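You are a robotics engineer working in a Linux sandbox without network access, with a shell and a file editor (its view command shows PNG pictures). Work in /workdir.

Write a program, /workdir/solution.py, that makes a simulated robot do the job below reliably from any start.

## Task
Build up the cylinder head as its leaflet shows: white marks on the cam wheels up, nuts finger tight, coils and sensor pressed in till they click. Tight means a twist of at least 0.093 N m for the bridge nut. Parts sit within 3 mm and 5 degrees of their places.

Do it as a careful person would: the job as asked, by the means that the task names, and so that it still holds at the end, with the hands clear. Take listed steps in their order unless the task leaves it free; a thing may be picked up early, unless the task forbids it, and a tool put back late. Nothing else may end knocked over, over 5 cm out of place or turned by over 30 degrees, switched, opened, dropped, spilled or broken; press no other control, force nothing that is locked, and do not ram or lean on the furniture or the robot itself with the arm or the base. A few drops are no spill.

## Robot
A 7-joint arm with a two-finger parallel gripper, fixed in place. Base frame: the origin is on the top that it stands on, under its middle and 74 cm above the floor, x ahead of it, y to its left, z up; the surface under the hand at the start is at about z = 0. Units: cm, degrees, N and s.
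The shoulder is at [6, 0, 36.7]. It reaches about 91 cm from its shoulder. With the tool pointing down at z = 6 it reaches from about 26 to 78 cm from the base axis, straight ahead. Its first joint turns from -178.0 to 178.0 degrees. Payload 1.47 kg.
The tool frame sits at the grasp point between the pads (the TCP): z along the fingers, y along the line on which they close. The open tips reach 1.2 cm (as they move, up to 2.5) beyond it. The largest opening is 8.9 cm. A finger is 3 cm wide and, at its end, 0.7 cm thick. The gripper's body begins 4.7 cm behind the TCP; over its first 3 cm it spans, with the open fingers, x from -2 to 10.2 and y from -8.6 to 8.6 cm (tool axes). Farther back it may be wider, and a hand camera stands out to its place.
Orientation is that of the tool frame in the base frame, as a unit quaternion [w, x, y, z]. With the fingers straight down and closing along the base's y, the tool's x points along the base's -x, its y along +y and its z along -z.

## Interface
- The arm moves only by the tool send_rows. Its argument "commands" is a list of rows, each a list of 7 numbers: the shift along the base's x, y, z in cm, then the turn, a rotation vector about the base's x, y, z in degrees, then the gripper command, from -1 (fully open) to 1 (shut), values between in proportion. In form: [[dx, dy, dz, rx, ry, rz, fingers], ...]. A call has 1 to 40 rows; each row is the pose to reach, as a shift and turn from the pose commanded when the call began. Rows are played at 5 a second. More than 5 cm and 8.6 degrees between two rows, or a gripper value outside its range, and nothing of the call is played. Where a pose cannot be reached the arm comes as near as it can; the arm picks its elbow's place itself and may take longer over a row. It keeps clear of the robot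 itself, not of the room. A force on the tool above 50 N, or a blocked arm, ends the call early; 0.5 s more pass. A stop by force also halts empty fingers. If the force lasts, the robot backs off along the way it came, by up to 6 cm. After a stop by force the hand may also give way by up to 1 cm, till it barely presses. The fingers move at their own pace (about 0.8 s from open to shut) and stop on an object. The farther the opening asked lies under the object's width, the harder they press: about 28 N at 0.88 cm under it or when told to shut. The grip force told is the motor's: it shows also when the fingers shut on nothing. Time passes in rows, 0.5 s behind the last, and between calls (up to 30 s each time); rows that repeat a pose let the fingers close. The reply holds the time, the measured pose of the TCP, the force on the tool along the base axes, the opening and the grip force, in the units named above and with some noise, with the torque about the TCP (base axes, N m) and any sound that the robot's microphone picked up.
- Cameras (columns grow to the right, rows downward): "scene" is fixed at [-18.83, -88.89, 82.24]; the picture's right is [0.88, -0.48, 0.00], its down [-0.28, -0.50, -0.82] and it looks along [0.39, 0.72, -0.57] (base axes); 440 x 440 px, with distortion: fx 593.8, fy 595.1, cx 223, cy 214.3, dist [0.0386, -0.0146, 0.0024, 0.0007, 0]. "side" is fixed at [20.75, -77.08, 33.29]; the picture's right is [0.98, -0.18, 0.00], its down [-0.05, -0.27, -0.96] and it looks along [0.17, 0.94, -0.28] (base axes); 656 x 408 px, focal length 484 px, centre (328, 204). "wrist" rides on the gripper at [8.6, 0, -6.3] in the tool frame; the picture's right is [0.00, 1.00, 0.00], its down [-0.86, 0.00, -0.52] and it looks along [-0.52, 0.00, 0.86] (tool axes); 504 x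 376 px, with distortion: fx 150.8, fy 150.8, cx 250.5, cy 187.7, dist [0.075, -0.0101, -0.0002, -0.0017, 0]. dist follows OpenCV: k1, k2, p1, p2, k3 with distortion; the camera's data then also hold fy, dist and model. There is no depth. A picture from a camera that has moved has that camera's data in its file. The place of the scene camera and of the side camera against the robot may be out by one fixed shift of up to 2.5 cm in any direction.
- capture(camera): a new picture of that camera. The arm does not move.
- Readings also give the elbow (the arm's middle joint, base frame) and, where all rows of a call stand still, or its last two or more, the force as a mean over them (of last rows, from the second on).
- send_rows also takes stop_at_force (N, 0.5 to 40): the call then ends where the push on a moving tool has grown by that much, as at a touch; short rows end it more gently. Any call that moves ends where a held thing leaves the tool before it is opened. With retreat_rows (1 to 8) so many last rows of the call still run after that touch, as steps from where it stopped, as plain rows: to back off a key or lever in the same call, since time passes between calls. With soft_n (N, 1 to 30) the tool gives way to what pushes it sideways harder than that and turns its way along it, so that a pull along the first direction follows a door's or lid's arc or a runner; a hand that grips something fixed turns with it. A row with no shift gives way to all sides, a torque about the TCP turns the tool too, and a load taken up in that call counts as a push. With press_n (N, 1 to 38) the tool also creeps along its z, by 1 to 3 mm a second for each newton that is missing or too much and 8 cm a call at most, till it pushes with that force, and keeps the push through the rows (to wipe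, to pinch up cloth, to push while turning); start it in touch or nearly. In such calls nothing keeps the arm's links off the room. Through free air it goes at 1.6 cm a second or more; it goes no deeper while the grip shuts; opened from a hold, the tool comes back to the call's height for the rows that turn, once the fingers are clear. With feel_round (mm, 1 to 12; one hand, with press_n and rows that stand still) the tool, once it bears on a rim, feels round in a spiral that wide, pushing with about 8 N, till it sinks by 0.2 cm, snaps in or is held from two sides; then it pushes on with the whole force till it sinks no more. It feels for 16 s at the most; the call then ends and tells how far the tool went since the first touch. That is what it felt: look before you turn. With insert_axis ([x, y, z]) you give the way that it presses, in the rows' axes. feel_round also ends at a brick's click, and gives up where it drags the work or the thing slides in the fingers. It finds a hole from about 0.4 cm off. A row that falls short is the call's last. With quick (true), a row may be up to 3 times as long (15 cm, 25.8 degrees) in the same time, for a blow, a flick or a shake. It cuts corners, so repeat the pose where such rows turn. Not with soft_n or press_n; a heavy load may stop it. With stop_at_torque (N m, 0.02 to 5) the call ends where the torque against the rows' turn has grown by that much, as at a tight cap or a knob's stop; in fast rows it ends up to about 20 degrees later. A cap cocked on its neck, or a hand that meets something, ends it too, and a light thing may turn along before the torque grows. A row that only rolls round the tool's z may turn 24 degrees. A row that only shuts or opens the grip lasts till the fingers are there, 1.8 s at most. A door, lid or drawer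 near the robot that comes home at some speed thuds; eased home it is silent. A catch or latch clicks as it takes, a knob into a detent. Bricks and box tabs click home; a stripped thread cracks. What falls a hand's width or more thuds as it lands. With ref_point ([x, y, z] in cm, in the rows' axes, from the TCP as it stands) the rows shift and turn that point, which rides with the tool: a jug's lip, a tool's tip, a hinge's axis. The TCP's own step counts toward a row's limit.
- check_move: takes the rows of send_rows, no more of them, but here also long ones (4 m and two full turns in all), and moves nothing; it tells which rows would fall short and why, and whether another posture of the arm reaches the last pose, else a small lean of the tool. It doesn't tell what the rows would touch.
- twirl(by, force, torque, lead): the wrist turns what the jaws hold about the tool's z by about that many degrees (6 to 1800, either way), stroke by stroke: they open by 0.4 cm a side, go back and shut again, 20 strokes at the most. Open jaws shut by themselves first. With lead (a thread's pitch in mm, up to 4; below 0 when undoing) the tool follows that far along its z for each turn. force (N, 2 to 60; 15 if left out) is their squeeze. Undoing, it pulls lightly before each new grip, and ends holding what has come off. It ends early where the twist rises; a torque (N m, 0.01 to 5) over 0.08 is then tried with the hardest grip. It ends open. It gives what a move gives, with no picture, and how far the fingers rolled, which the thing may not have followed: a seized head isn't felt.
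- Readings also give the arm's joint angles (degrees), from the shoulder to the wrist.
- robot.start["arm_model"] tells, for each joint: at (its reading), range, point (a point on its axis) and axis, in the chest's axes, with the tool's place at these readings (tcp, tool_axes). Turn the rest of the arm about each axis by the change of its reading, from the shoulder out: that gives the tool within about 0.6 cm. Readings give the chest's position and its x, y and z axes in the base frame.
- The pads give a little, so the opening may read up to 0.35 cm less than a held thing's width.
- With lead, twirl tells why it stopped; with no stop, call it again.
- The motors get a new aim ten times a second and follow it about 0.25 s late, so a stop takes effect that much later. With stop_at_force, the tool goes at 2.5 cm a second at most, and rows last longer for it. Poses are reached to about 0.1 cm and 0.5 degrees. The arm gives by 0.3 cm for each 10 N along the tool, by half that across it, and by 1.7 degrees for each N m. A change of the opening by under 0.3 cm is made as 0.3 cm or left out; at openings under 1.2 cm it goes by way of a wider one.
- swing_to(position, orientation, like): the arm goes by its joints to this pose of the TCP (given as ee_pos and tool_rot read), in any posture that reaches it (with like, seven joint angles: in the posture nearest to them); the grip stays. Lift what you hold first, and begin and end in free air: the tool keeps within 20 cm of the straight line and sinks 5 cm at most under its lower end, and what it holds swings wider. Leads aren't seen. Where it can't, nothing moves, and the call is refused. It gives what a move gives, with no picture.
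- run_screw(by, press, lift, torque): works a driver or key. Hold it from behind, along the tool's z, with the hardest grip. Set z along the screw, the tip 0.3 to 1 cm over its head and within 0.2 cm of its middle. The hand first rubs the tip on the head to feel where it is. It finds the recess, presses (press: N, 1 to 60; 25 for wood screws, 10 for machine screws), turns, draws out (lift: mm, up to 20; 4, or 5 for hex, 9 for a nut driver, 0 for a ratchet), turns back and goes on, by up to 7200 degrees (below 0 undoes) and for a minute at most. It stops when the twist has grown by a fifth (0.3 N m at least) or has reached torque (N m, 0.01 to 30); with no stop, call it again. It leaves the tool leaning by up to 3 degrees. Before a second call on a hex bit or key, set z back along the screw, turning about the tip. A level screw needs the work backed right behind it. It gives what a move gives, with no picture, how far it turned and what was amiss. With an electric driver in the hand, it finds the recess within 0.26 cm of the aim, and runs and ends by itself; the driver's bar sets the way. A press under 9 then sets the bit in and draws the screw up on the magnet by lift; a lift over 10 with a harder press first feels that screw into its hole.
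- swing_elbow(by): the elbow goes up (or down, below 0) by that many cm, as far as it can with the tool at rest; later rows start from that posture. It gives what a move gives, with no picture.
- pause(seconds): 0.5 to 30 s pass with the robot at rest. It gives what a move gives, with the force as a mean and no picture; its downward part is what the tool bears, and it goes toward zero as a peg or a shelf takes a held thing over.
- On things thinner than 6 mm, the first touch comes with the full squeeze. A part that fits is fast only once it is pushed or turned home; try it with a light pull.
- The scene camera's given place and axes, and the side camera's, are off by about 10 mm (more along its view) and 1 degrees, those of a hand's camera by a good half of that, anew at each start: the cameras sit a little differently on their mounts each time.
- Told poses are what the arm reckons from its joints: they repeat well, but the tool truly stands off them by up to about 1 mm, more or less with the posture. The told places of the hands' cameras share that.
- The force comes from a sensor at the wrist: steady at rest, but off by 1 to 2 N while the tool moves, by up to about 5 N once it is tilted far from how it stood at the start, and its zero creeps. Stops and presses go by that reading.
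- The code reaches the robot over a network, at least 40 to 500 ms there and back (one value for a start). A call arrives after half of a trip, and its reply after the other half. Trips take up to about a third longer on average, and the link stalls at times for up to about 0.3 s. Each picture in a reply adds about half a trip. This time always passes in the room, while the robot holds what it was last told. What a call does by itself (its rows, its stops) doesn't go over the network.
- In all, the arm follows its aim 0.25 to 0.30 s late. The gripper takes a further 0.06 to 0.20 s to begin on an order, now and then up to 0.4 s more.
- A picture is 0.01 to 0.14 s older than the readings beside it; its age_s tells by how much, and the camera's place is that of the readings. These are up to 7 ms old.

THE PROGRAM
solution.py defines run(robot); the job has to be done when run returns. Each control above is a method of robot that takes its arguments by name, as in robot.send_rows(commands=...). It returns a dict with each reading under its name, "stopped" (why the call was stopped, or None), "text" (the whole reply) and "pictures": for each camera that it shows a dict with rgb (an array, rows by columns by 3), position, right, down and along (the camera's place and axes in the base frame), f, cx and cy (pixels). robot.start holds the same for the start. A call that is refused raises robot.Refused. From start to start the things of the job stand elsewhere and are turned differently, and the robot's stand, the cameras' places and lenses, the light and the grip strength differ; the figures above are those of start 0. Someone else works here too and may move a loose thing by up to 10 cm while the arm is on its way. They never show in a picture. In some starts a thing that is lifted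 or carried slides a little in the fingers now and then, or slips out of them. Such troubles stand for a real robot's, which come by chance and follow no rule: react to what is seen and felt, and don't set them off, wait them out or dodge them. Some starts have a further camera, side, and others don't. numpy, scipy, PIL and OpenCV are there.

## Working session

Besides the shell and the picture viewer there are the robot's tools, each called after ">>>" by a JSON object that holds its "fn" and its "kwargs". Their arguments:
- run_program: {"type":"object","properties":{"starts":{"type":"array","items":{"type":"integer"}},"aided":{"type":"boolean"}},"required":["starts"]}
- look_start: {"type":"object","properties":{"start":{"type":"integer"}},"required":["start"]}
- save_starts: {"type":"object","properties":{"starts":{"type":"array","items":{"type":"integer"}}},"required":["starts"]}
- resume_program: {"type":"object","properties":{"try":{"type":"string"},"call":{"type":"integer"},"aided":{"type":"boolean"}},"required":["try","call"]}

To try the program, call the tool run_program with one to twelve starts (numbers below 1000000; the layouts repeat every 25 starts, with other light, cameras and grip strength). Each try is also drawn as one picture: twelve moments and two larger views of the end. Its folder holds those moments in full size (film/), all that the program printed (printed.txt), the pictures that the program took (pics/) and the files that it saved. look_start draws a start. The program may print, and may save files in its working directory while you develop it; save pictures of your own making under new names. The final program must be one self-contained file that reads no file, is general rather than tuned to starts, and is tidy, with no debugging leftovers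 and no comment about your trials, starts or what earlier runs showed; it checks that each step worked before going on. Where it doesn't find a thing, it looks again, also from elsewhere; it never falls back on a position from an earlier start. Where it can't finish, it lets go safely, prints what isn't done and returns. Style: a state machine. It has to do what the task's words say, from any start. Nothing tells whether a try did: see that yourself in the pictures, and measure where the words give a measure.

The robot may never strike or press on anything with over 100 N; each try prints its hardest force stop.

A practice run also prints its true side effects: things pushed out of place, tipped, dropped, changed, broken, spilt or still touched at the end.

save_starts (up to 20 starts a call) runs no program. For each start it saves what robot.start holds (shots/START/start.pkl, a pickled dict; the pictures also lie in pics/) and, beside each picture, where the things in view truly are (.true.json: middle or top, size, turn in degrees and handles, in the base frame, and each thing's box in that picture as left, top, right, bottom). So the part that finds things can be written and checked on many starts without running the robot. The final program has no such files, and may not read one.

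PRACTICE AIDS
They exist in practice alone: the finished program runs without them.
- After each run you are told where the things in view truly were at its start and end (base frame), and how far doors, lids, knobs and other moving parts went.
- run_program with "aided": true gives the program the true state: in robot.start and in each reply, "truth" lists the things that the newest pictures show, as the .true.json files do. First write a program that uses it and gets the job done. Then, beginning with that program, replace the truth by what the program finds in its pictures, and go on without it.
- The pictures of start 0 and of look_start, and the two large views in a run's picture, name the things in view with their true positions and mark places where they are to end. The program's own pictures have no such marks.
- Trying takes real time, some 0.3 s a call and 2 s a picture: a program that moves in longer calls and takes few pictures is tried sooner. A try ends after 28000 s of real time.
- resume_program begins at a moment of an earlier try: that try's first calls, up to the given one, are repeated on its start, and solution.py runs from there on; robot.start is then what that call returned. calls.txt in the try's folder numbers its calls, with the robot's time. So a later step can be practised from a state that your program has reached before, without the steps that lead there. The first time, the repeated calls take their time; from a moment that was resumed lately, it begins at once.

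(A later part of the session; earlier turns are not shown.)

```bash
cd /workdir; cat src/30_things.py src/40_view.py
```

```text
# ---------------------------------------------------------------------------------------------------------
# The things on the bench
# ---------------------------------------------------------------------------------------------------------

Colour = Enum("Colour", "BENCH PINE GREY DULL DARK WHITE RED BLUE GREEN ORANGE")


@dataclass
class Mark:
    """Points, in a thing's frame, that show a colour in every picture or, if not `present`, never do.

    `share` is the part of them that can be seen at a time.
    """
    colour: Colour
    points: np.ndarray
    present: bool = True
    share: float = 1.0


@dataclass(eq=False)
class Rest:
    """A way to stand or lie, how far height, roll and pitch may differ from it, and how high a holder encloses it."""
    pose: np.ndarray
    slack: tuple = (0.0, 0.0, 0.0)
    enclosed: float = 0.0


@dataclass(eq=False)
class Kind:
    """What a thing is like. `outlines` are the edges that show in pictures, `grain` the size of its marks.

    The first of its `rests` is the way that it is put down on the bench.
    """
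    name: str
    solids: list
    outlines: list
    marks: list
    grain: float
    rests: tuple = (Rest(np.eye(4)),)

    @cached_property
    def balls(self):
        return balls_of(self.solids)

    @cached_property
    def middle(self):
        return (self.balls[:, :3].min(0) + self.balls[:, :3].max(0)) / 2

    @cached_property
    def size(self):
        """How far it reaches from its middle."""
        return np.max(length(self.balls[:, :3] - self.middle) + self.balls[:, 3])

    @cached_property
    def is_round(self):
        return all(solid.round and length(solid.pose[:2, 3]) < 1e-6 for solid in self.solids)


@dataclass(eq=False)
class Thing:
    kind: Kind
    pose: np.ndarray
    rest: Rest = None
    score: float = 0.0

    @property
    def solids(self):
        return placed(self.kind.solids, self.pose)

    @property
    def middle(self):
        return apply(self.pose, self.kind.middle)


BOTH = np.array([-1.0, 1.0])


def frame_points(x, y, z, step):
    """Points on a level rectangle round the z axis."""
    return np.r_[lattice(spread(-x, x, step), BOTH * y, z), lattice(BOTH * x, spread(-y, y, step)[1:-1], z)]


def lying(height, pitch=0.0):
    """The pose of a round part whose z axis lies along the bench, its origin at that height."""
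    return shift(0, 0, height) @ turn(Y, 90.0 - pitch)


# The head's frame: origin on the bench under the deck's middle, x toward the sensor's boss, y toward "EX".
BORES = lattice([-6.1, -2.3, 2.3, 6.1], BOTH * 4.2, 7.0)
WELLS = lattice(BOTH * 4.2, 0, 7.0)
STUDS = lattice(BOTH * 9.6, BOTH * 6.63, 12.5)
BOSS = np.array([12.9, 0.0, 8.2])


def head_kind():
    deck = box((-10.55, 10.55), (-7.85, 7.85), (0, 7))
    walls = [box(BOTH + end * 9.57, ys, (7, 9.6)) for end in BOTH for ys in ((-7.75, -5.43), (-3, 3), (5.43, 7.75))]
    saddles = [box(BOTH + end * 9.57, (-7, 7), (7, 8.4)) for end in BOTH]
    studs = [cylinder(0.37, (9.6, z), x, y) for x, y, z in STUDS]
    boss = cylinder(1.6, (4.5, BOSS[2]), BOSS[0])
    flanks = [box((-11, 11), (-7.85, 7.85), (0, 6.6)), box((-7.5, 7.5), (-9.6, 9.6), (1.5, 5.5))]
    holes = ([circle(1.43, z, x, y) for x, y, z in BORES] + [circle(1.05, z, x, y) for x, y, z in WELLS]
             + [circle(radius, 7, 0, y) for y in BOTH * 6.45 for radius in (1.07, 0.6)]
             + [circle(radius, BOSS[2], BOSS[0]) for radius in (1.6, 0.93)])
    marks = [Mark(Colour.GREY, np.r_[lattice(0, 0, 4), frame_points(9.3, 6.5, 4, 5)]),
             Mark(Colour.GREY, np.r_[frame_points(12.5, 10.5, 7, 6), frame_points(6, 4, 12, 6)], False),
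             Mark(Colour.GREY, np.r_[frame_points(9.6, 7, 6.5, 4), lattice(BOTH * 9.6, [-6.6, 0, 6.6], 9)]),
             Mark(Colour.GREY, lattice([12.3, 13.5], BOTH * 0.6, 7.5))]
    return Kind("cylinder head", [deck, *walls, *saddles, *studs, boss, *flanks], walls + studs + holes, marks, 1.5)


def leaflet_kind():
    """Its frame: origin at the middle of its foot, x toward the reader."""
    lean = turn(Y, -30.0)
    sheet = box((-0.3, 0), (-21, 21), (0, 30.3)).at(lean)
    marks = [Mark(Colour.WHITE, apply(lean, lattice(0, [0, -18, -9, 9, 18], [2, 14, 27]))),
             Mark(Colour.BENCH, np.r_[lattice(2.5, spread(-20, 20, 5)), lattice([-2, -6], BOTH * 24)]),
             Mark(Colour.WHITE, apply(lean, lattice(0, spread(-19.5, 19.5, 5), 1.2)))]
    prop = [box((-20, -6), (-21, 21), (0, 9)), box((-20, -11), (-21, 21), (9, 18))]
    return Kind("leaflet", [sheet, *prop], [sheet], marks, 2.0)


def slab_kind(name, x, y, z):
    slab = box((-x, x), (-y, y), (0, z))
    marks = [Mark(Colour.PINE, np.r_[lattice(0, 0, z / 2), frame_points(x - 0.9, y - 0.9, z - 0.3, 4)]),
             Mark(Colour.PINE, lattice(spread(-x, x, 4), BOTH * (y + 1.5), z), False),
             Mark(Colour.PINE, lattice(BOTH * (x + 1.5), spread(-y, y, 3), z), False)]
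    return Kind(name, [slab], [slab], marks, 1.2)


def rack_kind():
    spine = box((-9.5, 9.5), (-2.05, 2.05), (0, 0.8))
    bars = [box(BOTH * 0.8 + end * 9.57, ys, (0, z)) for end in BOTH
            for ys, z in (((-7, 7), 2.7), ((-7, -5.9), 4), ((-3.3, 3.3), 4), ((5.9, 7), 4))]
    outlines = [spine] + [box(BOTH * 0.8 + end * 9.57, (-7, 7), (0, 4)) for end in BOTH]
    marks = [Mark(Colour.PINE, lattice([0, -6, -3, 3, 6], [0, -1.2, 1.2], 0.6)),
             Mark(Colour.PINE, lattice(BOTH * 9.57, [-6.4, -2.2, 0, 2.2, 6.4], 3.2)),
             Mark(Colour.PINE, np.r_[lattice(spread(-6, 6, 3), BOTH * 3.5, 0.8), frame_points(12, 9, 3, 6)], False)]
    return Kind("camshaft rack", [spine, *bars], outlines, marks, 1.0)


def tappet_kind():
    body = cylinder(1.4, (0, 2.6))
    marks = [Mark(Colour.GREY, np.r_[lattice(0, 0, 2.6), ring(0.95, 2.6, 6)]), Mark(Colour.GREY, ring(2.1, 2.6), False)]
    return Kind("tappet", [body], [circle(1.4, 2.5), circle(1.15, 2.6)], marks, 0.5, (Rest(shift()), Rest(shift(z=1.0), enclosed=1.5)))


def camshaft_kind(name, colour):
    """Its frame: x along the shaft from the wheel to the tail, z toward the white mark."""
    lobes = [-4.0, -0.25, 4.4, 8.25]
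    wheel, white_mark = rod(3.1, (-12.05, -11.05)), box((-12.7, -11.0), (-0.3, 0.3), (1.5, 3.15))
    shaft = ([rod(1.6, BOTH * 0.15 + x) for x in (-8.9, -6.1)] + [rod(1.5, BOTH * 0.65 + x) for x in lobes]
             + [rod(1.18, (-8.9, -6.1)), rod(1.18, (10.55, 12.7)), rod(1.02, (-11.1, 10.6))])
    noses = [rod(0.85, BOTH * 0.65 + x, 1.35 * side) for x, side in zip(lobes, (1, 1, -1, -1))]
    marks = [Mark(colour, apply(shift(-11.55) @ turn(Y, 90.0), np.roll(ring(2.3, 0, 10), -2, 0))),
             Mark(Colour.GREY, lattice(spread(-8, 12, 2))),
             Mark(Colour.GREY, np.r_[lattice([-2.1, 2.1, 6.3, 11], BOTH * 2.2), lattice(14.2, [-1, 0, 1])], False)]
    rests = [Rest(shift(z=2.3) @ turn(Y, 4.5), (0.3, 10, 2)), Rest(shift(z=4.0), (0.3, 10, 2)),
             Rest(shift(z=4.2) @ turn(Y, -5.0), (1.5, 10, 7))]
    return Kind(name, [wheel, *shaft, *noses], [wheel, white_mark, *shaft, *noses], marks, 0.8, rests)


def bridge_kind():
    parts = [box((-5.55, 5.55), (-0.98, 0.98), (0, 2.15))] + [cylinder(1.03, (0, 2.05), end * 6.63) for end in BOTH]
    holes = [circle(0.43, 2.05, end * 6.63) for end in BOTH]
    marks = [Mark(Colour.GREY, lattice([0, -1.8, 1.8, -3.6, 3.6, -5.4, 5.4], 0, 1.8)),
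             Mark(Colour.GREY, lattice(spread(-6, 6, 3), BOTH * 2.2, 2.1), False),
             Mark(Colour.GREY, lattice(BOTH * 7.1, BOTH * 0.4, 1.9)),
             Mark(Colour.GREY, lattice(BOTH * 8.8, [-1, 0, 1], 2.1), False)]
    return Kind("bridge", parts, parts + holes, marks, 0.8)


def nut_kind():
    parts = [cylinder(0.8, (0, 0.25)), cylinder(0.68, (0.25, 1.35))]
    marks = [Mark(Colour.DARK, np.r_[lattice(0, 0, 0.65), ring(0.35, 0.65, 4)]), Mark(Colour.DARK, ring(1.6, 0.9), False),
             Mark(Colour.GREY, ring(1.8, 0.9), False)]
    return Kind("nut", parts, [*parts, circle(0.4, 1.35)], marks, 0.4)


def coil_kind():
    """Its frame, like the sensor's: origin at the tip, z along the body."""
    parts = [cylinder(1.0, (0, 2.6)), cylinder(1.0, (2.6, 9.75)), cylinder(1.43, (9.75, 12.45)), cylinder(0.8, (12.45, 13.6)),
             cylinder(1.5, (10.1, 10.78))]
    marks = [Mark(Colour.DULL, lattice(0, 0, [11.7, 0.7, 1.3, 1.9]), share=0.8),
             Mark(Colour.ORANGE, ring(1.45, 10.45, 12), share=0.25),
             Mark(Colour.GREY, lattice(0, 0, [*spread(3.5, 9, 1.2), 11.7, 12.9]), share=0.55),
             Mark(Colour.GREY, lattice(0, BOTH * 2.1, [1, 4, 7]), False)]
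    rests = [Rest(lying(0.95, 3.3), (0.5, 0, 6)), Rest(shift()), Rest(shift(z=1.0), (0.6, 1, 1), 3.6)]
    return Kind("coil", parts, parts, marks, 0.7, rests)


def sensor_kind():
    parts = [cylinder(0.8, (0, 2.4)), cylinder(1.3, (2.4, 4.3)), cylinder(0.8, (4.3, 5.5)), cylinder(0.85, (1.53, 1.88))]
    marks = [Mark(Colour.GREEN, np.r_[lattice(0, 0, [3.4, 4.8]), ring(0.7, 3.4, 4)]), Mark(Colour.GREY, lattice(0, 0, [0.4, 0.8])),
             Mark(Colour.GREEN, np.r_[lattice(0, 0, [0.3, 6.6]), lattice(0, BOTH * 2.1, 3.4)], False)]
    rests = [Rest(lying(1.3), (0.2, 0, 8)), Rest(lying(2.6), (0.5, 0, 12)), Rest(shift()), Rest(shift(z=1.2), (0.3, 1, 1), 3.6)]
    return Kind("sensor", parts, parts, marks, 0.5, rests)


HEAD, LEAFLET, RACK = head_kind(), leaflet_kind(), rack_kind()
TRAY, BOARD = slab_kind("tappet tray", 12.0, 5.8, 1.5), slab_kind("coil board", 10.5, 3.4, 3.6)
INLET_CAM, EXHAUST_CAM = camshaft_kind("inlet camshaft", Colour.BLUE), camshaft_kind("exhaust camshaft", Colour.RED)
TAPPET, BRIDGE, NUT, COIL, SENSOR = tappet_kind(), bridge_kind(), nut_kind(), coil_kind(), sensor_kind()

# How many there are of each loose thing, in the order of looking for them, and the score from which a find counts.
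STOCK = {TRAY: (1, 0.5), BOARD: (1, 0.5), RACK: (1, 0.45), INLET_CAM: (1, 0.45), EXHAUST_CAM: (1, 0.45), SENSOR: (1, 0.47),
         COIL: (2, 0.5), BRIDGE: (2, 0.62), TAPPET: (8, 0.52), NUT: (4, 0.66)}


@dataclass(eq=False)
class Seat:
    """A part's place in the head's frame.

    The part can first touch the head `entry` above that pose, and is let go when it is at most `release` above it.
    """
    kind: Kind
    pose: np.ndarray
    entry: float
    release: float = 0.0

    @property
    def clicks(self):
        return self.kind in (COIL, SENSOR)


SEATS = ([Seat(TAPPET, shift(x, y, 5.4), 1.6, 0.6) for x, y, _ in BORES]
         + [Seat(INLET_CAM, shift(-2.07, -4.2, 9.6), 1.8), Seat(EXHAUST_CAM, shift(-2.07, 4.2, 9.6), 1.8)]
         + [Seat(BRIDGE, shift(x, 0, 9.6) @ turn(Z, 90.0), 2.9) for x in BOTH * 9.6]
         + [Seat(NUT, shift(x, y, 11.7), 0.8, 0.8) for x, y, _ in STUDS[[0, 3, 1, 2]]]
         + [Seat(COIL, shift(x, y, 2.7), 4.3, 0.3) for x, y, _ in WELLS] + [Seat(SENSOR, shift(BOSS[0], 0, 5.8), 2.4, 0.5)])


# ---------------------------------------------------------------------------------------------------------
# Pictures of the wrist camera
# ---------------------------------------------------------------------------------------------------------

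BENCH_COLOUR = np.array([1.27, 1.0, 0.79])


@dataclass
class Camera:
    """The wrist camera's told place on the tool, what that is off by, and the gains that take out its colour cast."""
    mount: np.ndarray
    correction: np.ndarray = field(default_factory=shift)
    gains: np.ndarray = field(default_factory=lambda: np.ones(3))

    def balance(self, views):
        colours = np.concatenate([view.rgb[:210:2, 100:400:2].reshape(-1, 3) for view in views]).astype(float)
        self.gains = np.ones(3)
        for _ in range(2):
            red, _, blue = (colours * self.gains).T
            bench = np.median(colours[(red - blue) / (red + blue + 10) > 0.15], 0)
            self.gains = BENCH_COLOUR * bench[1] / bench


def camera_pose(picture):
    pose = shift(*picture["position"])
    pose[:3, :3] = Rotation.from_matrix(np.array([picture[axis] for axis in ("right", "down", "along")]).T).as_matrix()
    return pose


def sample(image, pixels):
    flat = pixels.reshape(-1, 2).astype(np.float32)
    rows = np.resize(flat, (len(flat) // 1024 + 1, 1024, 2))
    values = cv2.remap(image, rows, None, cv2.INTER_LINEAR, borderMode=cv2.BORDER_REPLICATE)
    return values.reshape(-1, *image.shape[2:])[:len(flat)].reshape(pixels.shape[:-1] + image.shape[2:])


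def ramp(values, low, high):
    return np.clip((values - low) / (high - low), 0, 1)


def colour_maps(rgb, gains):
    """For each Colour, how surely each pixel shows it (0 to 255)."""
    red, green, blue = np.moveaxis(np.minimum(rgb * gains, 255 * gains.min()).astype(np.float32), -1, 0)
    red = np.where(rgb[..., 0] > 248, np.maximum(red, 1.75 * green - 0.75 * blue), red)
    warmth, redness = (red - blue) / (red + blue + 16), (red - green) / (red + green + 16)
    greenness, yellowness = (green - np.maximum(red, blue)) / (green + 16), (green - blue) / (red + 16)
    wooden = ramp(warmth, 0.07, 0.13) * ramp(warmth, 0.5, 0.4)
    pine_hue = ramp(cv2.blur(red - green, (3, 3)) / cv2.blur(red - blue, (3, 3)).clip(1), 0.52, 0.47)
    bare = wooden * (1 - pine_hue)
    level = np.median(green[bare > 0.7]) if (bare > 0.7).sum() > 2000 else 100.0
    nearby = (cv2.blur(bare * green, (31, 31)) + 0.03 * level) / (cv2.blur(bare, (31, 31)) + 0.03)
    pine = wooden * pine_hue * ramp(green / level, 0.6, 0.9)
    grey = ramp(warmth, 0.12, 0.06) * ramp(warmth, -0.3, -0.2) * ramp(greenness, 0.2, 0.1)
    maps = {Colour.BENCH: wooden - pine, Colour.PINE: pine, Colour.GREY: grey,
            Colour.DARK: ramp(red / nearby, 0.85, 0.55),
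            Colour.DULL: grey * ramp(green / nearby, 1.15, 0.8),
            Colour.WHITE: grey * ramp(green / level, 1.1, 1.45),
            Colour.RED: ramp(redness, 0.25, 0.38) * ramp(yellowness, 0.2, 0.12),
            Colour.BLUE: ramp(warmth, -0.15, -0.28), Colour.GREEN: ramp(greenness, 0.08, 0.18),
            Colour.ORANGE: ramp(warmth, 0.26, 0.36) * ramp(redness, 0.13, 0.18) * ramp(red / nearby, 0.6, 0.9)}
    return {colour: (255 * shown).astype(np.uint8) for colour, shown in maps.items()}


@lru_cache(maxsize=None)
def pixel_rays(size, focal, centre, lens):
    """Unit rays, in the camera's frame, through every second pixel."""
    rows, columns = product(np.arange(0.5, size[0], 2), np.arange(0.5, size[1], 2))
    matrix = np.array([[focal[0], 0, centre[0]], [0, focal[1], centre[1]], [0, 0, 1]])
    flat = cv2.undistortPoints(np.stack([columns, rows], -1)[:, None], matrix, np.array(lens))[:, 0]
    return unit(np.c_[flat, np.ones(len(flat))])


class View:
    """One picture, with the place that it was taken from and the hand that shows in it."""

    def __init__(self, picture, camera, gap):
        self.camera, self.rgb, self.told = camera, np.asarray(picture["rgb"]), camera_pose(picture)
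        self.focal = np.array([picture["f"], picture.get("fy", picture["f"])])
        self.centre = np.array([picture["cx"], picture["cy"]])
        self.lens = np.array(picture.get("dist", np.zeros(5)), float)
        self.tool = self.told @ inverse(camera.mount)
        self.hand = placed(finger_solids(round(gap, 1)) + PALM[:1], self.tool)

    @property
    def pose(self):
        return self.told @ self.camera.correction

    @property
    def eye(self):
        return self.pose[:3, 3]

    def local(self, points):
        return (points - self.eye) @ self.pose[:3, :3]

    def pixels(self, local):
        """Where points of the camera's frame show; those out of its sight land far outside the picture."""
        x, y = np.moveaxis(local[..., :2] / np.maximum(local[..., 2:], 1e-3), -1, 0)
        k1, k2, p1, p2, k3 = self.lens
        square = np.minimum(x * x + y * y, 4.5)
        radial = 1 + square * (k1 + square * (k2 + square * k3))
        bent = [x * radial + 2 * p1 * x * y + p2 * (square + 2 * x * x), y * radial + 2 * p2 * x * y + p1 * (square + 2 * y * y)]
        return np.where(square[..., None] < 4.5, np.stack(bent, -1) * self.focal + self.centre, -99.0)

    def inside(self, pixels, border=2):
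        return ((pixels >= border) & (pixels < np.array(self.rgb.shape[1::-1]) - 1 - border)).all(-1)

    def sees(self, points, solids=()):
        return self.inside(self.pixels(self.local(points))) & ~hidden(self.eye, points, [*self.hand, *solids])

    @cached_property
    def colours(self):
        return colour_maps(self.rgb, self.camera.gains)

    def depths(self, solids):
        """For every second pixel, how far away the nearest of the solids is."""
        rays = pixel_rays(*(tuple(v) for v in (self.rgb.shape[:2], self.focal, self.centre, self.lens))) @ self.pose[:3, :3].T
        depths = np.full(len(rays), np.inf)
        for solid in solids:
            way = solid.pose[:3, 3] - self.eye
            beside = way @ way - solid.half @ solid.half
            near = np.flatnonzero(rays @ way > np.sqrt(beside)) if beside > 0 else slice(None)
            depths[near] = np.minimum(depths[near], solid.entry(self.eye, rays[near]))
        return depths.reshape((self.rgb.shape[0] + 1) // 2, -1).astype(np.float32)
```

```bash
cd /workdir; cat src/50_fit.py src/55_search.py
```

```text
# ---------------------------------------------------------------------------------------------------------
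# Measuring a thing's pose by its edges
# ---------------------------------------------------------------------------------------------------------

EDGE_STEP = 0.5
CLEAR_EDGE = 0.07


def nudge(values):
    """The pose that shifts by the first three values and turns by the last three."""
    return moved(turn(values[..., 3:]), values[..., :3])


def edges_in_sight(view, thing, blockers):
    """Points on those of the thing's edges that the view shows, and the edges' directions, in the thing's frame."""
    kind, eye = thing.kind, apply(inverse(thing.pose), view.eye)
    points, ways = (np.concatenate(both) for both in zip(*[solid.edges(eye, 0.55 * kind.grain) for solid in kind.outlines]))
    shown = np.flatnonzero(view.sees(apply(thing.pose, points), blockers))
    shown = shown[~hidden(eye, points[shown], [solid.grown(-0.02) for solid in kind.solids])]
    return points[shown], ways[shown]


def edge_profiles(view, pose, points, ways, frame, span):
    """For each edge point: the picture's contrast across that edge, to `span` pixels either way, and the
    pixels by which the point moves across it for nudges of the thing (in `frame`) and of the camera."""
    points, ways, axes = apply(pose, points), ways @ pose[:3, :3].T, view.pose[:3, :3]
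    local = view.local(points)
    pixels = view.pixels(local)
    slope = np.stack([(view.pixels(local + 0.01 * axis) - pixels) / 0.01 for axis in np.eye(3)], -1)
    along = unit(np.einsum("nij,nj->ni", slope, ways @ axes))
    across = along[:, ::-1] * [1, -1]
    offsets = np.arange(-span - EDGE_STEP, span + 1.5 * EDGE_STEP, EDGE_STEP)
    spots = (pixels[:, None, None] + offsets[:, None, None] * across[:, None, None]
             + np.array([-1.0, 0, 1])[:, None] * along[:, None, None])
    colours = sample(view.rgb, spots).mean(2)
    contrast = length(colours[:, 2:] - colours[:, :-2]) / (colours[:, 1:-1].mean((1, 2))[:, None] + 40) / np.sqrt(3)
    pull = np.einsum("ni,nij->nj", across, slope)
    push = pull @ axes.T @ frame[:3, :3]
    levers = apply(inverse(frame), points)
    return contrast, np.c_[push, np.radians(np.cross(levers, push)), -pull, -np.radians(np.cross(local, pull))]


def best_nudge(contrast, motion, span):
    """The nudge, in units of its reach, that lays most edge points on contrast: a search that narrows down."""
    strength = contrast ** 2 / (contrast ** 2 + CLEAR_EDGE ** 2)
    strength = (strength - strength.mean(1, keepdims=True)).astype(np.float32)
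    random = np.random.default_rng(0)
    best = np.zeros((1, motion.shape[1]))
    for width, blur in ((0.55, 2.0), (0.25, 1.5), (0.12, 1.0), (0.05, 0.7), (0.02, 0.7)):
        tries = np.r_[best, np.clip(best[random.integers(len(best), size=400)]
                                    + width * random.normal(size=(400, motion.shape[1])), -1.2, 1.2)]
        columns = np.clip(np.rint((tries @ motion.T + span) / EDGE_STEP), 0, strength.shape[1] - 1).astype(int)
        scores = cv2.GaussianBlur(strength, (9, 1), blur)[np.arange(len(strength)), columns].mean(1)
        best = tries[np.argsort(0.01 * np.sum(tries ** 2, 1) - scores)[:8]]
    return best[0]


def nearest_edges(contrast, span):
    """For each profile, the offset in pixels of the clear edge nearest its middle, and how clear that is (0 to 1)."""
    before, middle, after = contrast[:, :-2], contrast[:, 1:-1], contrast[:, 2:]
    offsets = np.arange(1, contrast.shape[1] - 1) * EDGE_STEP - span
    offsets = offsets + EDGE_STEP * 0.5 * (after - before) / np.maximum(2 * middle - before - after, 1e-6)
    strength = np.where((middle >= before) & (middle > after), middle ** 2 / (middle ** 2 + CLEAR_EDGE ** 2), 0)
    chosen = np.arange(len(contrast)), np.argmax(strength / (1 + (offsets / 1.2) ** 2), 1)
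    return np.clip(offsets[chosen], -span, span), strength[chosen]


def fit_edges(thing, views, reach, frame=None, blockers=(), camera_reach=np.zeros(6)):
    """Moves the thing, and the camera's correction, until the thing's edges lie on those in the views.

    `reach` tells how far the thing may be off along and about the axes of `frame` (by default the base axes at
    its middle). Returns the share of its edges that are then found, or None if too little of it is in sight.
    """
    frame = shift(*thing.middle) if frame is None else frame
    reach, camera = np.r_[reach, camera_reach].astype(float), views[0].camera
    free, done = reach > 0, np.zeros(12)
    for turn_number, span in enumerate((10, 2.5, 2.5, 2.5, 2.5)):
        if turn_number < 2:
            seen = [(view, edges_in_sight(view, thing, blockers)) for view in views]
            if sum(len(points) for _, (points, _) in seen) < 12:
                return None
        profiles = [edge_profiles(view, thing.pose, *edges, frame, span) for view, edges in seen if len(edges[0])]
        contrast, motion = (np.concatenate(both) for both in zip(*profiles))
        motion, step = (motion * reach)[:, free], np.zeros(12)
        offsets, strength = nearest_edges(contrast, span)
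        if span == 10 and free.any():
            thinned = slice(None, None, len(contrast) // 600 + 1)
            step[free] = best_nudge(contrast[thinned], motion[thinned], span)
        elif free.any():
            for _ in range(4):
                weights = strength / (1 + ((offsets - motion @ step[free]) / 0.5) ** 2) / 0.6 ** 2
                step[free] = np.linalg.solve(motion.T * weights @ motion + np.eye(free.sum()),
                                             motion.T * weights @ offsets - done[free])
        done += step
        thing.pose = frame @ nudge((step * reach)[:6]) @ inverse(frame) @ thing.pose
        camera.correction = camera.correction @ nudge((step * reach)[6:])
    return float(np.mean(strength * (np.abs(offsets - motion @ step[free]) < 0.9)))


def pose_as_gripped(thing, views, blockers):
    """A part's pose from the views of the hand's way down to it, the last one with the fingers shut on it."""
    frame = views[-1].tool @ shift(z=1.5)
    fit_edges(thing, views, [0.2, 0.2, 0.25, 0, 0, 0], None, blockers)
    sway = 0.0 if thing.kind.size < 2.5 else 1.5
    fit_edges(thing, views[-1:], [0.1, 0.25, 0, sway, 0, sway], frame, blockers)
    return thing.pose


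def pose_in_fingers(thing, view):
    """A held part's pose. It counts as having slid only where that explains the view clearly better."""
    frame, slid = view.tool @ shift(z=1.5), Thing(thing.kind, thing.pose)
    steady = fit_edges(Thing(thing.kind, thing.pose), [view], [0.05, 0.05, 0, 0, 0, 0], frame) or 0.0
    edges = fit_edges(slid, [view], [0.7, 0.08, 0.7, 1.0, 10.0, 0.5], frame) or 0.0
    return slid.pose if edges > max(steady + 0.25, 0.35) else thing.pose


# ---------------------------------------------------------------------------------------------------------
# Finding things by their colours
# ---------------------------------------------------------------------------------------------------------

class Evidence:
    """What several views together show at points in space, leaving out what known solids hide."""

    def __init__(self, views, solids):
        self.views, self.solids = views, []
        self.depths = [view.depths([solid.grown(0.25) for solid in view.hand]) for view in views]
        self.cover(solids)

    def cover(self, solids):
        self.solids += solids
        grown = [solid.grown(0.25) for solid in solids]
        self.depths = [np.minimum(depths, view.depths(grown)) for view, depths in zip(self.views, self.depths)]

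    def shows(self, colour, points, unseen=0.5):
        """How surely the points show the colour, from 0 to 1."""
        weights = np.full(points.shape[:-1], 6e-5)
        total = unseen * weights
        for view, depths in zip(self.views, self.depths):
            local = view.local(points).astype(np.float32)
            pixels, distance = view.pixels(local), np.sqrt(np.einsum("...i,...i", local, local))
            inside = view.inside(pixels)
            column, row = np.moveaxis((pixels * inside[..., None] + 0.5).astype(np.int32), -1, 0)
            weight = (inside & (distance < depths[row // 2, column // 2])) / distance ** 2
            total, weights = total + weight * view.colours[colour][row, column] / 255, weights + weight
        return total / weights

    def agreement(self, marks, poses):
        """How well the views bear out the marks at each pose, from 0 to 1."""
        scores = np.ones(len(poses))
        for mark in marks:
            shown = self.shows(mark.colour, apply(poses, mark.points), 0.25 * mark.share).mean(-1)
            scores *= np.minimum(shown / mark.share, 1) if mark.present else 1 - shown
        return scores ** (1 / len(marks))


def apart(points, scores, distance, count):
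    """Indices of the best points, no two of them nearer than the distance."""
    left, chosen = np.argsort(-scores), []
    while len(left) and len(chosen) < count:
        chosen.append(left[0])
        left = left[length(points[left] - points[left[0]]) > distance]
    return np.array(chosen, int)


def rough_poses(kind, rest, evidence, area, count):
    """The poses, in one way of resting, that agree best with the views on a coarse grid over the area."""
    anchor = apply(rest.pose, kind.marks[0].points[0])
    spots = area.spots(kind.grain) + anchor[2] * Z
    shown = evidence.shows(kind.marks[0].colour, spots, 0.0)
    spots = spots[np.argsort(-shown)[:min(np.sum(shown > 0.35), 1500)]]
    radius = max(length(apply(rest.pose, mark.points)[:, :2] - anchor[:2]).max() for mark in kind.marks)
    yaws = spread(0, 360, np.degrees(1.6 * kind.grain / radius))[:-1] if radius > 3 else [0.0]
    poses = moved(turn(Z, yaws) @ moved(rest.pose, -anchor), spots[:, None]).reshape(-1, 4, 4)
    scores = np.ones(len(poses))
    for mark in kind.marks:
        thinned = Mark(mark.colour, mark.points[::len(poses) * len(mark.points) // 200000 + 1], mark.present, mark.share)
        scores *= evidence.agreement([thinned], poses) + 0.02
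        kept = np.argsort(-scores)[:max(len(poses) // 4, 3000)]
        poses, scores = poses[kept], scores[kept]
    ends = apply(poses, np.array([mark.points[-1] for mark in kind.marks])).reshape(len(poses), 3 * len(kind.marks))
    return poses[apart(ends, scores, 4 * kind.grain, count)], radius


def level_frame(thing):
    """A frame at the thing's middle: z up, x along the way that the thing lies."""
    axis = thing.pose[:3, 0] if abs(thing.pose[2, 0]) < 0.7 else thing.pose[:3, 2]
    return shift(*thing.middle) @ turn(Z, heading(axis))


def polish(thing, evidence, radius):
    """Moves the thing to where its marks agree best with the views, and tells how well they do."""
    kind, random, frame = thing.kind, np.random.default_rng(0), level_frame(thing)
    reach = np.r_[2 * kind.grain, 2 * kind.grain, thing.rest.slack, np.degrees(3 * kind.grain / radius)]
    best = np.zeros((1, 6))
    for width in (0.45, 0.25, 0.12):
        tries = np.r_[best, np.clip(best[random.integers(len(best), size=120)] + width * random.normal(size=(120, 6)), -1, 1)]
        poses = frame @ nudge(tries * reach) @ inverse(frame) @ thing.pose
        scores = evidence.agreement(kind.marks, poses) - 0.02 * np.mean(tries[:, 2:5] ** 2, 1)
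        best = tries[np.argsort(-scores)[:10]]
    thing.pose = frame @ nudge(best.mean(0) * reach) @ inverse(frame) @ thing.pose
    return scores.max()


def candidates(kind, evidence, area, count):
    """Things of the kind that the views suggest in the area, with their scores, the likeliest first."""
    found = []
    for rest in kind.rests:
        poses, radius = rough_poses(kind, rest, evidence, area, count)
        for thing in [Thing(kind, pose, rest) for pose in poses[evidence.agreement(kind.marks, poses) > 0.35]]:
            found.append((polish(thing, evidence, radius), thing))
    return sorted(found, key=lambda pair: -pair[0])


class Area:
    """A convex part of the bench, given by points that it holds."""

    def __init__(self, points, margin=0.0):
        around = (np.asarray(points)[:, None, :2] + ring(max(margin, 0.01), 0, 16)[:, :2]).reshape(-1, 2)
        self.hull, self.inset = ConvexHull(around), max(-margin, 0.0)

    def depth(self, points):
        """How far inside its border the points lie."""
        return -(points[..., :2] @ self.hull.equations[:, :2].T + self.hull.equations[:, 2]).max(-1) - self.inset

    def spots(self, step):
        low, high = self.hull.min_bound, self.hull.max_bound
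        spots = lattice(spread(low[0], high[0], step), spread(low[1], high[1], step))
        return spots[self.depth(spots) > 0]


def bench_area(evidence):
    """The part of the bench that the views show within the arm's reach."""
    axis = spread(-100, 100, 1.5)
    spots = lattice(axis + SHOULDER[0], axis)
    wooden = (evidence.shows(Colour.BENCH, spots, 0.0) > 0.6) & (length(spots - SHOULDER * X) < 100)
    wooden = cv2.morphologyEx(wooden.reshape(len(axis), -1).astype(np.uint8), cv2.MORPH_OPEN, np.ones((3, 3), np.uint8))
    return Area(spots[wooden.ravel() > 0], -1.0)


def fit_resting(thing, views, blockers, scale=1.0):
    """Fits the edges of a thing that rests on the bench; see fit_edges."""
    grain = scale * thing.kind.grain
    yaw = 0.0 if thing.kind.is_round and thing.pose[2, 2] > 0.9 else np.degrees(2 * grain / thing.kind.size)
    return fit_edges(thing, views, np.r_[grain, grain, thing.rest.slack, yaw], level_frame(thing), blockers)


def overlap(thing, solids):
    """How deep the thing reaches into the solids, apart from the end of it that stands in a holder."""
    centres, radii = apply(thing.pose, thing.kind.balls[:, :3]), thing.kind.balls[:, 3]
    free = centres[:, 2] > thing.rest.enclosed
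    return -clearance(centres[free], radii[free], solids, 0.0)


def find(kind, evidence, area, count=1):
    """Up to `count` things of the kind that both colours and edges bear out; each gets its `score`."""
    likely, found = [], []
    for colours, thing in candidates(kind, evidence, area, count + 3):
        if colours > 0.5 and len(likely) < 2 * count + 4 and overlap(thing, evidence.solids) < 0.9:
            edges = fit_resting(thing, evidence.views, evidence.solids) or 0.0
            thing.score = evidence.agreement(kind.marks, thing.pose[None])[0] * (0.5 + 0.5 * edges)
            likely.append(thing)
    for thing in sorted(likely, key=lambda thing: -thing.score):
        if len(found) < count and all(overlap(thing, other.solids) < 0.4 for other in found):
            found.append(thing)
    return found


def share_showing(colour, points, views, blockers, farthest):
    """The share of the points in sight that show the colour, or None if too few of them are in sight."""
    total, count = 0.0, 0
    for view in views:
        near = points[length(points - view.eye) < farthest]
        seen = near[view.sees(near, [solid.grown(0.4) for solid in blockers])]
        total += np.sum(sample(view.colours[colour], view.pixels(view.local(seen)))) / 255 if len(seen) else 0
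        count += len(seen)
    return total / count if count >= len(points) else None


def is_gone(thing, views, blockers):
    """Whether the views show the bare bench where it is thought to be."""
    for mark in thing.kind.marks:
        own, bench = (share_showing(colour, apply(thing.pose, mark.points), views, blockers, 60 * thing.kind.grain)
                      for colour in (mark.colour, Colour.BENCH))
        if mark.present and own is not None and own < 0.25 * mark.share and bench > 0.6:
            return True
    return False


def calibrate(head, views, blockers):
    """Fits the head and the camera's correction together, and tells what share of the head's edges is found."""
    camera, rough, results = views[0].camera, head.pose, []
    for depth in (0.0, -1.4, 1.4):
        head.pose, camera.correction = rough, shift(z=depth)
        for scale in (1.0, 0.5):
            edges = fit_edges(head, views, scale * np.array([1.2, 1.2, 0, 0, 0, 3]), None, blockers,
                              scale * np.array([0.8, 0.8, 0.9, 1.4, 1.4, 1.4]))
        results.append((edges or 0.0, head.pose, camera.correction))
    _, head.pose, camera.correction = max(results, key=lambda result: result[0])
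    boss = replace(HEAD, outlines=HEAD.outlines[-2:])
    head.pose = max((head.pose, head.pose @ turn(Z, 180.0)),
                    key=lambda pose: fit_edges(Thing(boss, pose), views, np.zeros(6), None, blockers) or 0.0)
    return fit_edges(head, views, [0.3, 0.3, 0, 0, 0, 0.6], None, blockers, [0.2, 0.2, 0.2, 0.4, 0.4, 0.4]) or 0.0
```

```bash
cd /workdir; cat src/60_paths.py src/62_grips.py src/63_scene.py
```

```text
# ---------------------------------------------------------------------------------------------------------
# Room for the arm, and paths through it
# ---------------------------------------------------------------------------------------------------------

TIP_MARGIN, HAND_MARGIN, LINK_MARGIN, SWING_MARGIN = 0.12, 0.5, 1.0, 1.5
ROLLS = np.arange(-170.0, 171.0, 4.0)
JOINT_WEIGHTS = np.array([1.0, 1.0, 0.7, 0.8, 0.5, 0.5, 0.25])
STAND_ZONE = [solid.grown(0.5) for solid in STAND]
HAND_BULK = np.array([(0, y, z, 3.6) for y in BOTH * 2.5 for z in (-7, -13)] + [(9.2, 0, -7.4, 2.4), (0, 0, 0, 2.8)])
NO_LOAD = np.zeros((0, 4))


def ball_room(poses, balls, solids):
    return clearance(apply(poses, balls[:, :3]), balls[:, 3], solids) if len(balls) else np.full(poses.shape[:-2], 6.0)


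def hand_room(tools, gap, obstacles):
    """The gap that the hand has to spare at each pose."""
    tips, rest = finger_balls(round(gap, 1))
    solids = obstacles + STAND_ZONE
    return np.minimum(ball_room(tools, tips, solids) - TIP_MARGIN, ball_room(tools, rest, solids) - HAND_MARGIN)


def arm_room(joints, obstacles, load=NO_LOAD):
    """The gap that the arm's links have to spare in each posture, from the room and from the robot itself."""
    centres, radii, carriers = arm_balls(joints)
    carried = np.r_[HAND_BULK, load[::6]]
    hand = apply(tool_pose(joints), carried[:, :3])
    upper, outer, inner, wrist = carriers <= 2, carriers >= 4, carriers <= 4, carriers >= 5
    gaps = [clearance(centres[:, outer], radii[outer], obstacles + STAND), clearance(centres[:, upper], radii[upper], STAND[2:3])]
    for some, some_radii, others in ((hand, carried[:, 3], inner), (centres[:, wrist], radii[wrist], upper)):
        distances = length(some[:, :, None] - centres[:, None, others]) - some_radii[:, None] - radii[others]
        gaps.append(distances.min((1, 2)) - 1.0)
    return np.minimum.reduce(gaps) - LINK_MARGIN


def joint_distance(a, b):
    return length((a - b) * JOINT_WEIGHTS)


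def best_postures(tools, obstacles, load=NO_LOAD, tries=6):
    """For each tool pose the best posture that has room, and its cost, which is infinite if there is none."""
    joints = postures(tools, ROLLS)
    costs = posture_cost(joints)
    rows, picks = np.arange(len(tools))[:, None], np.argsort(costs, 1)[:, :2 * tries:2]
    joints, costs = np.nan_to_num(joints[rows, picks]), costs[rows, picks]
    room = arm_room(joints.reshape(-1, 7), obstacles, load).reshape(costs.shape)
    costs = np.where(room > 0, costs + 0.25 * np.maximum(2 - room, 0), np.inf)
    best = rows[:, 0], np.argmin(costs, 1)
    return joints[best], costs[best]


def along(stops, step):
    """Tool poses on the straight lines through the stops."""
    legs = [blend(a, b, spread(0, 1, step / max(length(b[:3, 3] - a[:3, 3]), step))[1:]) for a, b in zip(stops, stops[1:])]
    return np.concatenate([stops[0][None], *legs])


def follow(joints, tools):
    """The postures in which the arm would follow the tool poses, or None if it cannot."""
    track = []
    for choices in postures(tools, np.clip(joints[6] + 70 * np.linspace(-1, 1, 81) * np.abs(np.linspace(-1, 1, 81)), -172, 172)):
        change, stoop = choices - joints, np.radians(joints[1])
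        change[:, 0] += change[:, 2] * np.cos(stoop)
        change[:, 2] *= 0.2 + abs(np.sin(stoop))
        steps = joint_distance(change, 0.0)
        costs = np.where(steps < 30, posture_cost(choices) + steps / 15, np.inf)
        if np.isinf(costs.min()):
            return None
        joints = choices[np.argmin(costs)]
        track.append(joints)
    return np.array(track)


def swing_room(start, end, gap, load, obstacles):
    """The least gap to spare while the joints go evenly from one posture to the other."""
    joints = start + spread(0, 1, 2.5 / max(joint_distance(start, end), 2.5))[:, None] * (end - start)
    tools = tool_pose(joints)
    room = np.minimum.reduce([hand_room(tools, gap, obstacles), ball_room(tools, load, obstacles + STAND) - HAND_MARGIN,
                              arm_room(joints, obstacles, load) + 1.0])
    away = np.minimum(joint_distance(joints, start), joint_distance(joints, end))
    return np.min(room - np.minimum(SWING_MARGIN, min(room[0], room[-1]) - 0.3 + away / 6))


@lru_cache(maxsize=None)
def high_postures():
    """Postures high over the bench, which lead from any side of it to any other."""
    azimuth, radius, height = product(np.arange(-135.0, 136, 22.5), [32.0, 45.0], [30.0, 42.0])
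    tools = moved(turn(Z, azimuth) @ shift(radius, 0, height) @ POINTING_DOWN, SHOULDER * X)
    joints, costs = best_postures(tools, [])
    return joints[np.isfinite(costs)]


def swing_path(start, goal, gap, load, obstacles, barred=()):
    """The shortest chain of postures with room between each two, or None. `barred` are swings that are ruled out."""
    nodes = high_postures().copy()
    share = joint_distance(nodes, start) / (joint_distance(nodes, start) + joint_distance(nodes, goal))
    nodes[:, 6] = start[6] + share * (goal[6] - start[6])
    nodes = np.r_[[start], nodes, [goal]]
    waiting, reached = [(0.0, 0.0, [0])], set()
    for _ in range(400):
        if not waiting:
            break
        _, spent, chain = heapq.heappop(waiting)
        last = nodes[chain[-2:]]
        if chain[-1] in reached or len(chain) > 1 and (
                any(joint_distance(last, swing).max() < 3 for swing in barred) or swing_room(*last, gap, load, obstacles) < 0):
            continue
        if chain[-1] == len(nodes) - 1:
            return nodes[chain[1:]]
        reached.add(chain[-1])
        for k in set(range(len(nodes))) - reached:
            cost = spent + joint_distance(nodes[k], last[-1]) + 12
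            heapq.heappush(waiting, (cost + 1.3 * joint_distance(nodes[k], goal), cost, chain + [k]))
    return None


# ---------------------------------------------------------------------------------------------------------
# Ways to hold the parts
# ---------------------------------------------------------------------------------------------------------

PAD_HALF_WIDTH, PAD_LENGTH = 1.55, 3.4
SPINS = turn(Z, np.arange(0.0, 360.0, 15.0))
ENDS = turn(Z, [0.0, 180.0])


@dataclass(eq=False)
class Grip:
    """The tool's pose in a part's frame, the part's width there, and whether it can be fitted while held so."""
    tool: np.ndarray
    width: float
    cost: float = 0.0
    fits: bool = True


@dataclass
class Section:
    """A piece of a part that the pads can take: `span` along the z axis of each of the `frames`.

    A slant of 0 points the tool down that axis, one of 90 across it, and the pads end `reach` beyond it. Along
    the axis they are placed by their lowest corner (`floors`) or by their middle (`middles`). The part's
    `weight` acts at the height `balance`.
    """
    width: float
    span: tuple
    slants: tuple
    reaches: tuple
    floors: tuple = ()
    middles: tuple = ()
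    frames: tuple = (np.eye(4),)
    weight: float = 0.0
    balance: float = 0.0

    def hold(self, tool, heights):
        """How firmly the pads lie on the axis at these heights, from 0 at their border to 1."""
        x, _, z = apply(inverse(tool), lattice(0, 0, heights)).T
        tip = tip_reach(self.width)
        return ramp(np.minimum.reduce([PAD_HALF_WIDTH - np.abs(x), tip - z, z - tip + PAD_LENGTH]), 0.0, 0.7) + 1e-9

    def grips(self):
        heights, anywhere = spread(*self.span, 0.05), spread(-6, 6, 0.05)
        for slant, reach in itertools.product(self.slants, self.reaches):
            level = turn(Y, -float(slant)) @ POINTING_DOWN
            corners = apply(level, lattice(BOTH * PAD_HALF_WIDTH, 0, tip_reach(self.width)))
            level = moved(level, [reach - corners[:, 0].max(), 0, -corners[:, 2].min()])
            middle = np.average(anywhere, weights=self.hold(level, anywhere))
            for height in [*self.floors, *np.subtract(self.middles, middle)]:
                tool = moved(level, height * Z)
                hold = self.hold(tool, heights)
                held = 0.05 * hold.sum()
                strain = self.weight * abs(np.average(heights, weights=hold) - self.balance) / held
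                if held > 0.2 and strain < 14:
                    cost = 0.5 / held + 0.06 * strain + 0.05 * abs(reach - PAD_HALF_WIDTH)
                    yield from (Grip(frame @ tool @ end, self.width, cost) for frame in self.frames for end in ENDS)


def shaft_frames(spins, y=0.0, z=0.0):
    """Frames whose z axis runs along a part's x axis, and whose x axis points down at a spin of 0."""
    return shift(0, y, z) @ turn(X, np.asarray(spins, float)) @ turn(Y, 90.0)


SLANTS = np.arange(0, 181, 15)
LOBES = Section(3.7, (-4.65, 0.4), (75, 90, 105), (1.4,), (), (-2.1,), shaft_frames([0, -15, 15], 0.35), 6.7, -1.7)
CAM_SECTIONS = [LOBES, replace(LOBES, slants=(60, 120), reaches=(1.45,)), replace(LOBES, slants=(45, 52, 128, 135), reaches=(1.9,)),
                Section(2.04, (0.4, 3.75), (90,), (1.0,), (), (2.07,), shaft_frames(np.arange(0, 360, 15)), 6.7, -1.7)]
SECTIONS = {
    TAPPET: [Section(2.8, (0, 2.6), SLANTS, (1.15, 1.55, 2.1), (0.3, 1.25))],
    INLET_CAM: CAM_SECTIONS,
    EXHAUST_CAM: CAM_SECTIONS,
    BRIDGE: [Section(2.0, (-7.3, 7.3), SLANTS[2:7], (0.75,), (), np.arange(-6.4, 6.5, 1.6), shaft_frames([0, 90, 180, 270], z=1.05), 1.4)],
    NUT: [Section(1.4, (0.25, 1.3), SLANTS, (0.55, 1.0, 1.55, 2.1), (0.42,))],
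    COIL: [Section(3.0, (9.75, 12.45), SLANTS[:10], (0.9, 1.25, 1.55, 2.1), (8.8, 9.5, 10.3), weight=1.9, balance=7.5),
           Section(2.0, (0, 9.75), SLANTS[2:11], (0.8,), (), np.arange(1.4, 8, 1.6), weight=1.9, balance=7.5)],
    SENSOR: [Section(2.6, (2.4, 4.3), SLANTS[:10], (0.5, 1.05, 1.55, 2.1), (1.5, 2.0, 2.5)),
             Section(1.6, (0, 1.5), SLANTS[4:9], (0.9,), (), (-0.6, -0.1)),
             Section(1.6, (4.3, 5.5), SLANTS[4:9], (0.9,), (), (6.1, 6.4)),
             Section(5.5, (-0.7, 0.7), (0,), (0.8, 1.55, 2.3), (-0.9, -0.4), frames=(shift(z=2.75) @ turn(X, 90.0),))],
}


def symmetries(kind):
    return SPINS if kind.is_round else ENDS if kind is BRIDGE else ENDS[:1]


def can_fit(kind, tool):
    """Whether a part held so can be fitted: a nut has to be on the tool's axis, a bridge held near its middle."""
    slant, middle = angle_between(tool[:3, 2], -Z), apply(inverse(tool), kind.middle)
    if kind is NUT:
        return slant < 6 and abs(middle[0]) < 0.35
    return kind is not BRIDGE or slant < 35 and abs(middle[0]) < 2.5


@lru_cache(maxsize=None)
def grips_of(kind):
    """The grips in which nothing but the pads touches the part."""
    found = []
    for section in SECTIONS[kind]:
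        grips, balls = list(section.grips()), np.concatenate(finger_balls(round(section.width + 0.4, 1)))
        room = ball_room(np.array([grip.tool for grip in grips]), balls, kind.solids)
        found += [replace(grip, fits=can_fit(kind, grip.tool)) for grip, gap in zip(grips, room) if gap > 0.05]
    return found


# ---------------------------------------------------------------------------------------------------------
# Ways for the hand to a part's place and away from it
# ---------------------------------------------------------------------------------------------------------

WIDE, NARROW = 1.8, 0.8
HOVER_HEIGHT = 17.5
STEEPEST_LEAN = 78.0


@dataclass
class Lane:
    """Straight lines from a place up to where the arm can swing, and the arm's posture up there."""
    stops: list
    joints: np.ndarray


@dataclass
class Way:
    """Where the part and the tool are at a place, how far the fingers open there, and the lanes of the empty
    and the loaded hand."""
    part: np.ndarray
    tool: np.ndarray
    opening: float
    empty: Lane
    loaded: Lane
    cost: float


def load_of(kind, grip):
    """The balls of a held part in the tool frame."""
    return np.c_[apply(inverse(grip.tool), kind.balls[:, :3]), kind.balls[:, 3]]


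def lean_cost(tools):
    lean = angle_between(tools[..., :3, 2], -Z) / 45
    return 0.5 * lean + 0.4 * lean ** 2


class Place:
    """A pose at which a part is picked up or put down. It has to rise by `lift` before it can move sideways."""

    def __init__(self, kind, pose, obstacles, lift=0.7):
        self.kind, self.pose, self.obstacles, self.lift = kind, pose, obstacles, lift
        self.own, self.ways, self.supply = placed(kind.solids, pose), {}, {}

    def choices(self, grip):
        """Those of the part's like poses at which the tool points downward and its tips are above the bench."""
        parts = self.pose @ symmetries(self.kind)
        tools = parts @ grip.tool
        corners = apply(tools, lattice(BOTH * PAD_HALF_WIDTH, BOTH * (grip.width / 2 + 1.1), tip_reach(grip.width)))
        return parts[(angle_between(tools[:, :3, 2], -Z) < STEEPEST_LEAN) & (corners[..., 2].min(1) > TIP_MARGIN)]

    def least_cost(self, grip):
        return lean_cost(self.choices(grip) @ grip.tool).min(initial=np.inf)

    def way(self, grip):
        """The best way to the place with that grip, or None."""
        if grip not in self.ways:
            self.supply[grip] = self.find_ways(grip)
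            self.reject(grip)
        return self.ways[grip]

    def reject(self, grip):
        """Goes on to the next best way with that grip."""
        self.ways[grip] = next(self.supply[grip], None)

    def find_ways(self, grip):
        parts = self.choices(grip)
        if not len(parts):
            return
        tools, load = parts @ grip.tool, load_of(self.kind, grip)
        wide, narrow, shut = (hand_room(tools, grip.width + extra, self.obstacles) for extra in (WIDE, NARROW, 0.0))
        free = np.flatnonzero((np.minimum(narrow, shut) > 0) & (hand_room(tools, grip.width + NARROW, [BENCH]) > 0))
        if not len(free):
            return
        joints, costs = best_postures(tools[free], self.obstacles + [BENCH], load)
        costs += lean_cost(tools[free]) + 0.5 * np.maximum(1 - np.minimum(narrow, shut)[free], 0) + 0.3 * (wide[free] < 0.3)
        for k in np.argsort(costs)[:min(np.isfinite(costs).sum(), 5)]:
            tool, opening = tools[free[k]], grip.width + (WIDE if wide[free[k]] > 0.3 else NARROW)
            empty = self.lane(tool, joints[k], opening, NO_LOAD)
            loaded = empty and self.lane(tool, joints[k], grip.width, load)
            if loaded:
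                yield Way(parts[free[k]], tool, opening, empty, loaded, costs[k])

    def lane(self, tool, joints, gap, load):
        """A free lane from the tool's pose upward, or None. The empty hand would rather back along its fingers."""
        back, start = -tool[:3, 2], moved(tool, self.lift * Z * bool(len(load)))
        outward = unit((tool[:3, 3] - SHOULDER) * [1, 1, 0])
        exits = [8 * back, 3 * Z, 9 * unit(back * [1, 1, 0]), 4 * back + 6 * outward]
        balls = np.concatenate([*finger_balls(round(gap, 1)), load])
        for way_out in ([exits[1], exits[0], *exits[2:]] if len(load) else exits):
            stops = [tool, start, moved(start, way_out)]
            lowest = np.min(apply(stops[-1], balls[:, :3])[:, 2] - balls[:, 3])
            stops.append(moved(stops[-1], max(HOVER_HEIGHT - lowest, 0.5) * Z))
            tools = along(stops, 1.2)
            if (hand_room(tools, gap, self.obstacles + [BENCH]).min() > -0.03
                    and (len(load) or hand_room(tools, gap, self.own).min() > -TIP_MARGIN)
                    and ball_room(along(stops[1:], 1.2), load, self.obstacles + STAND).min() > -0.2):
                track = follow(joints, along(stops, 3.0))
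                if track is not None and arm_room(track, self.obstacles + [BENCH], load).min() > 0:
                    return Lane([stop for stop, before in zip(stops[1:], stops) if not np.allclose(stop, before)], track[-1])
        return None


def best_grip(start, end, grips, limit=np.inf):
    """The grip that serves both places best, and its cost; None and infinity if none stays under the limit."""
    bounds = np.array([grip.cost + start.least_cost(grip) for grip in grips])
    bounds += [end.least_cost(grip) if np.isfinite(bound) else 0.0 for grip, bound in zip(grips, bounds)]
    best, best_cost = None, np.inf
    for k in np.argsort(bounds):
        if bounds[k] + 0.8 >= min(best_cost, limit):
            break
        grip = grips[k]
        if start.way(grip) and end.way(grip):
            cost = grip.cost + start.way(grip).cost + end.way(grip).cost
            if cost < min(best_cost, limit):
                best, best_cost = grip, cost
    return best, best_cost


# ---------------------------------------------------------------------------------------------------------
# What is known of the bench
# ---------------------------------------------------------------------------------------------------------

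class Scene:
    """The head, the leaflet, the loose things and the parts that are fitted.

    Things that are `lost` are kept clear of till they turn up again. `mistaken` are finds that a close look has
    not borne out.
    """

    def __init__(self, head, leaflet, area):
        self.head, self.leaflet, self.area = head, leaflet, area
        self.loose, self.fitted, self.lost, self.mistaken = [], {}, [], []

    def solids(self, *without):
        things = [self.head, self.leaflet, *self.loose, *self.fitted.values()]
        return [solid for thing in things if thing not in without for solid in thing.solids]

    def obstacles(self, *without):
        """The things' solids, those of lost things, and the wall behind the leaflet."""
        wall = box((-40, -18.5), (-150, 150), (0, 150)).at(self.leaflet.pose)
        return self.solids(*without) + [solid for thing in self.lost for solid in thing.solids] + [wall]

    def swing_obstacles(self):
        """For swings, the space just over the bench counts as taken too."""
        return self.obstacles() + [box((-150, 150), (-150, 150), (-5, 11))]

    def assembly(self):
        """The head and its fitted parts as one thing. The bridges sit exactly enough to aim by."""
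        solids = [solid for seat in self.fitted for solid in placed(seat.kind.solids, seat.pose)]
        outlines = [solid for seat in self.fitted if seat.kind is BRIDGE for solid in placed(BRIDGE.outlines, seat.pose)]
        return Thing(replace(HEAD, solids=HEAD.solids + solids, outlines=HEAD.outlines + outlines), self.head.pose, self.head.rest)

    def parts(self, kind):
        return [thing for thing in self.loose if thing.kind is kind]

    def missing(self, kind):
        return STOCK[kind][0] - len(self.parts(kind)) - sum(seat.kind is kind for seat in self.fitted)

    def gone(self, views):
        """The loose things that the views show to be no longer there."""
        return [thing for thing in self.loose if is_gone(thing, views, STAND + self.solids(thing))]

    def lose(self, thing):
        self.loose.remove(thing)
        self.lost.append(thing)

    def find_missing(self, views, area):
        evidence = Evidence(views, STAND + self.solids())
        for kind, (_, least) in STOCK.items():
            if self.missing(kind):
                wrong = [thing.middle for thing in self.mistaken if thing.kind is kind]
                found = [thing for thing in find(kind, evidence, area, self.missing(kind) + len(wrong))
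                         if thing.score > least and sum(length(thing.middle - spot) < 1.5 for spot in wrong) < 2]
                for thing in found[:self.missing(kind)]:
                    self.loose.append(thing)
                    evidence.cover(thing.solids)
                    alike = sorted((lost for lost in self.lost if lost.kind is kind), key=lambda lost: length(lost.middle - thing.middle))
                    self.lost = [lost for lost in self.lost if lost not in alike[:1]]
```

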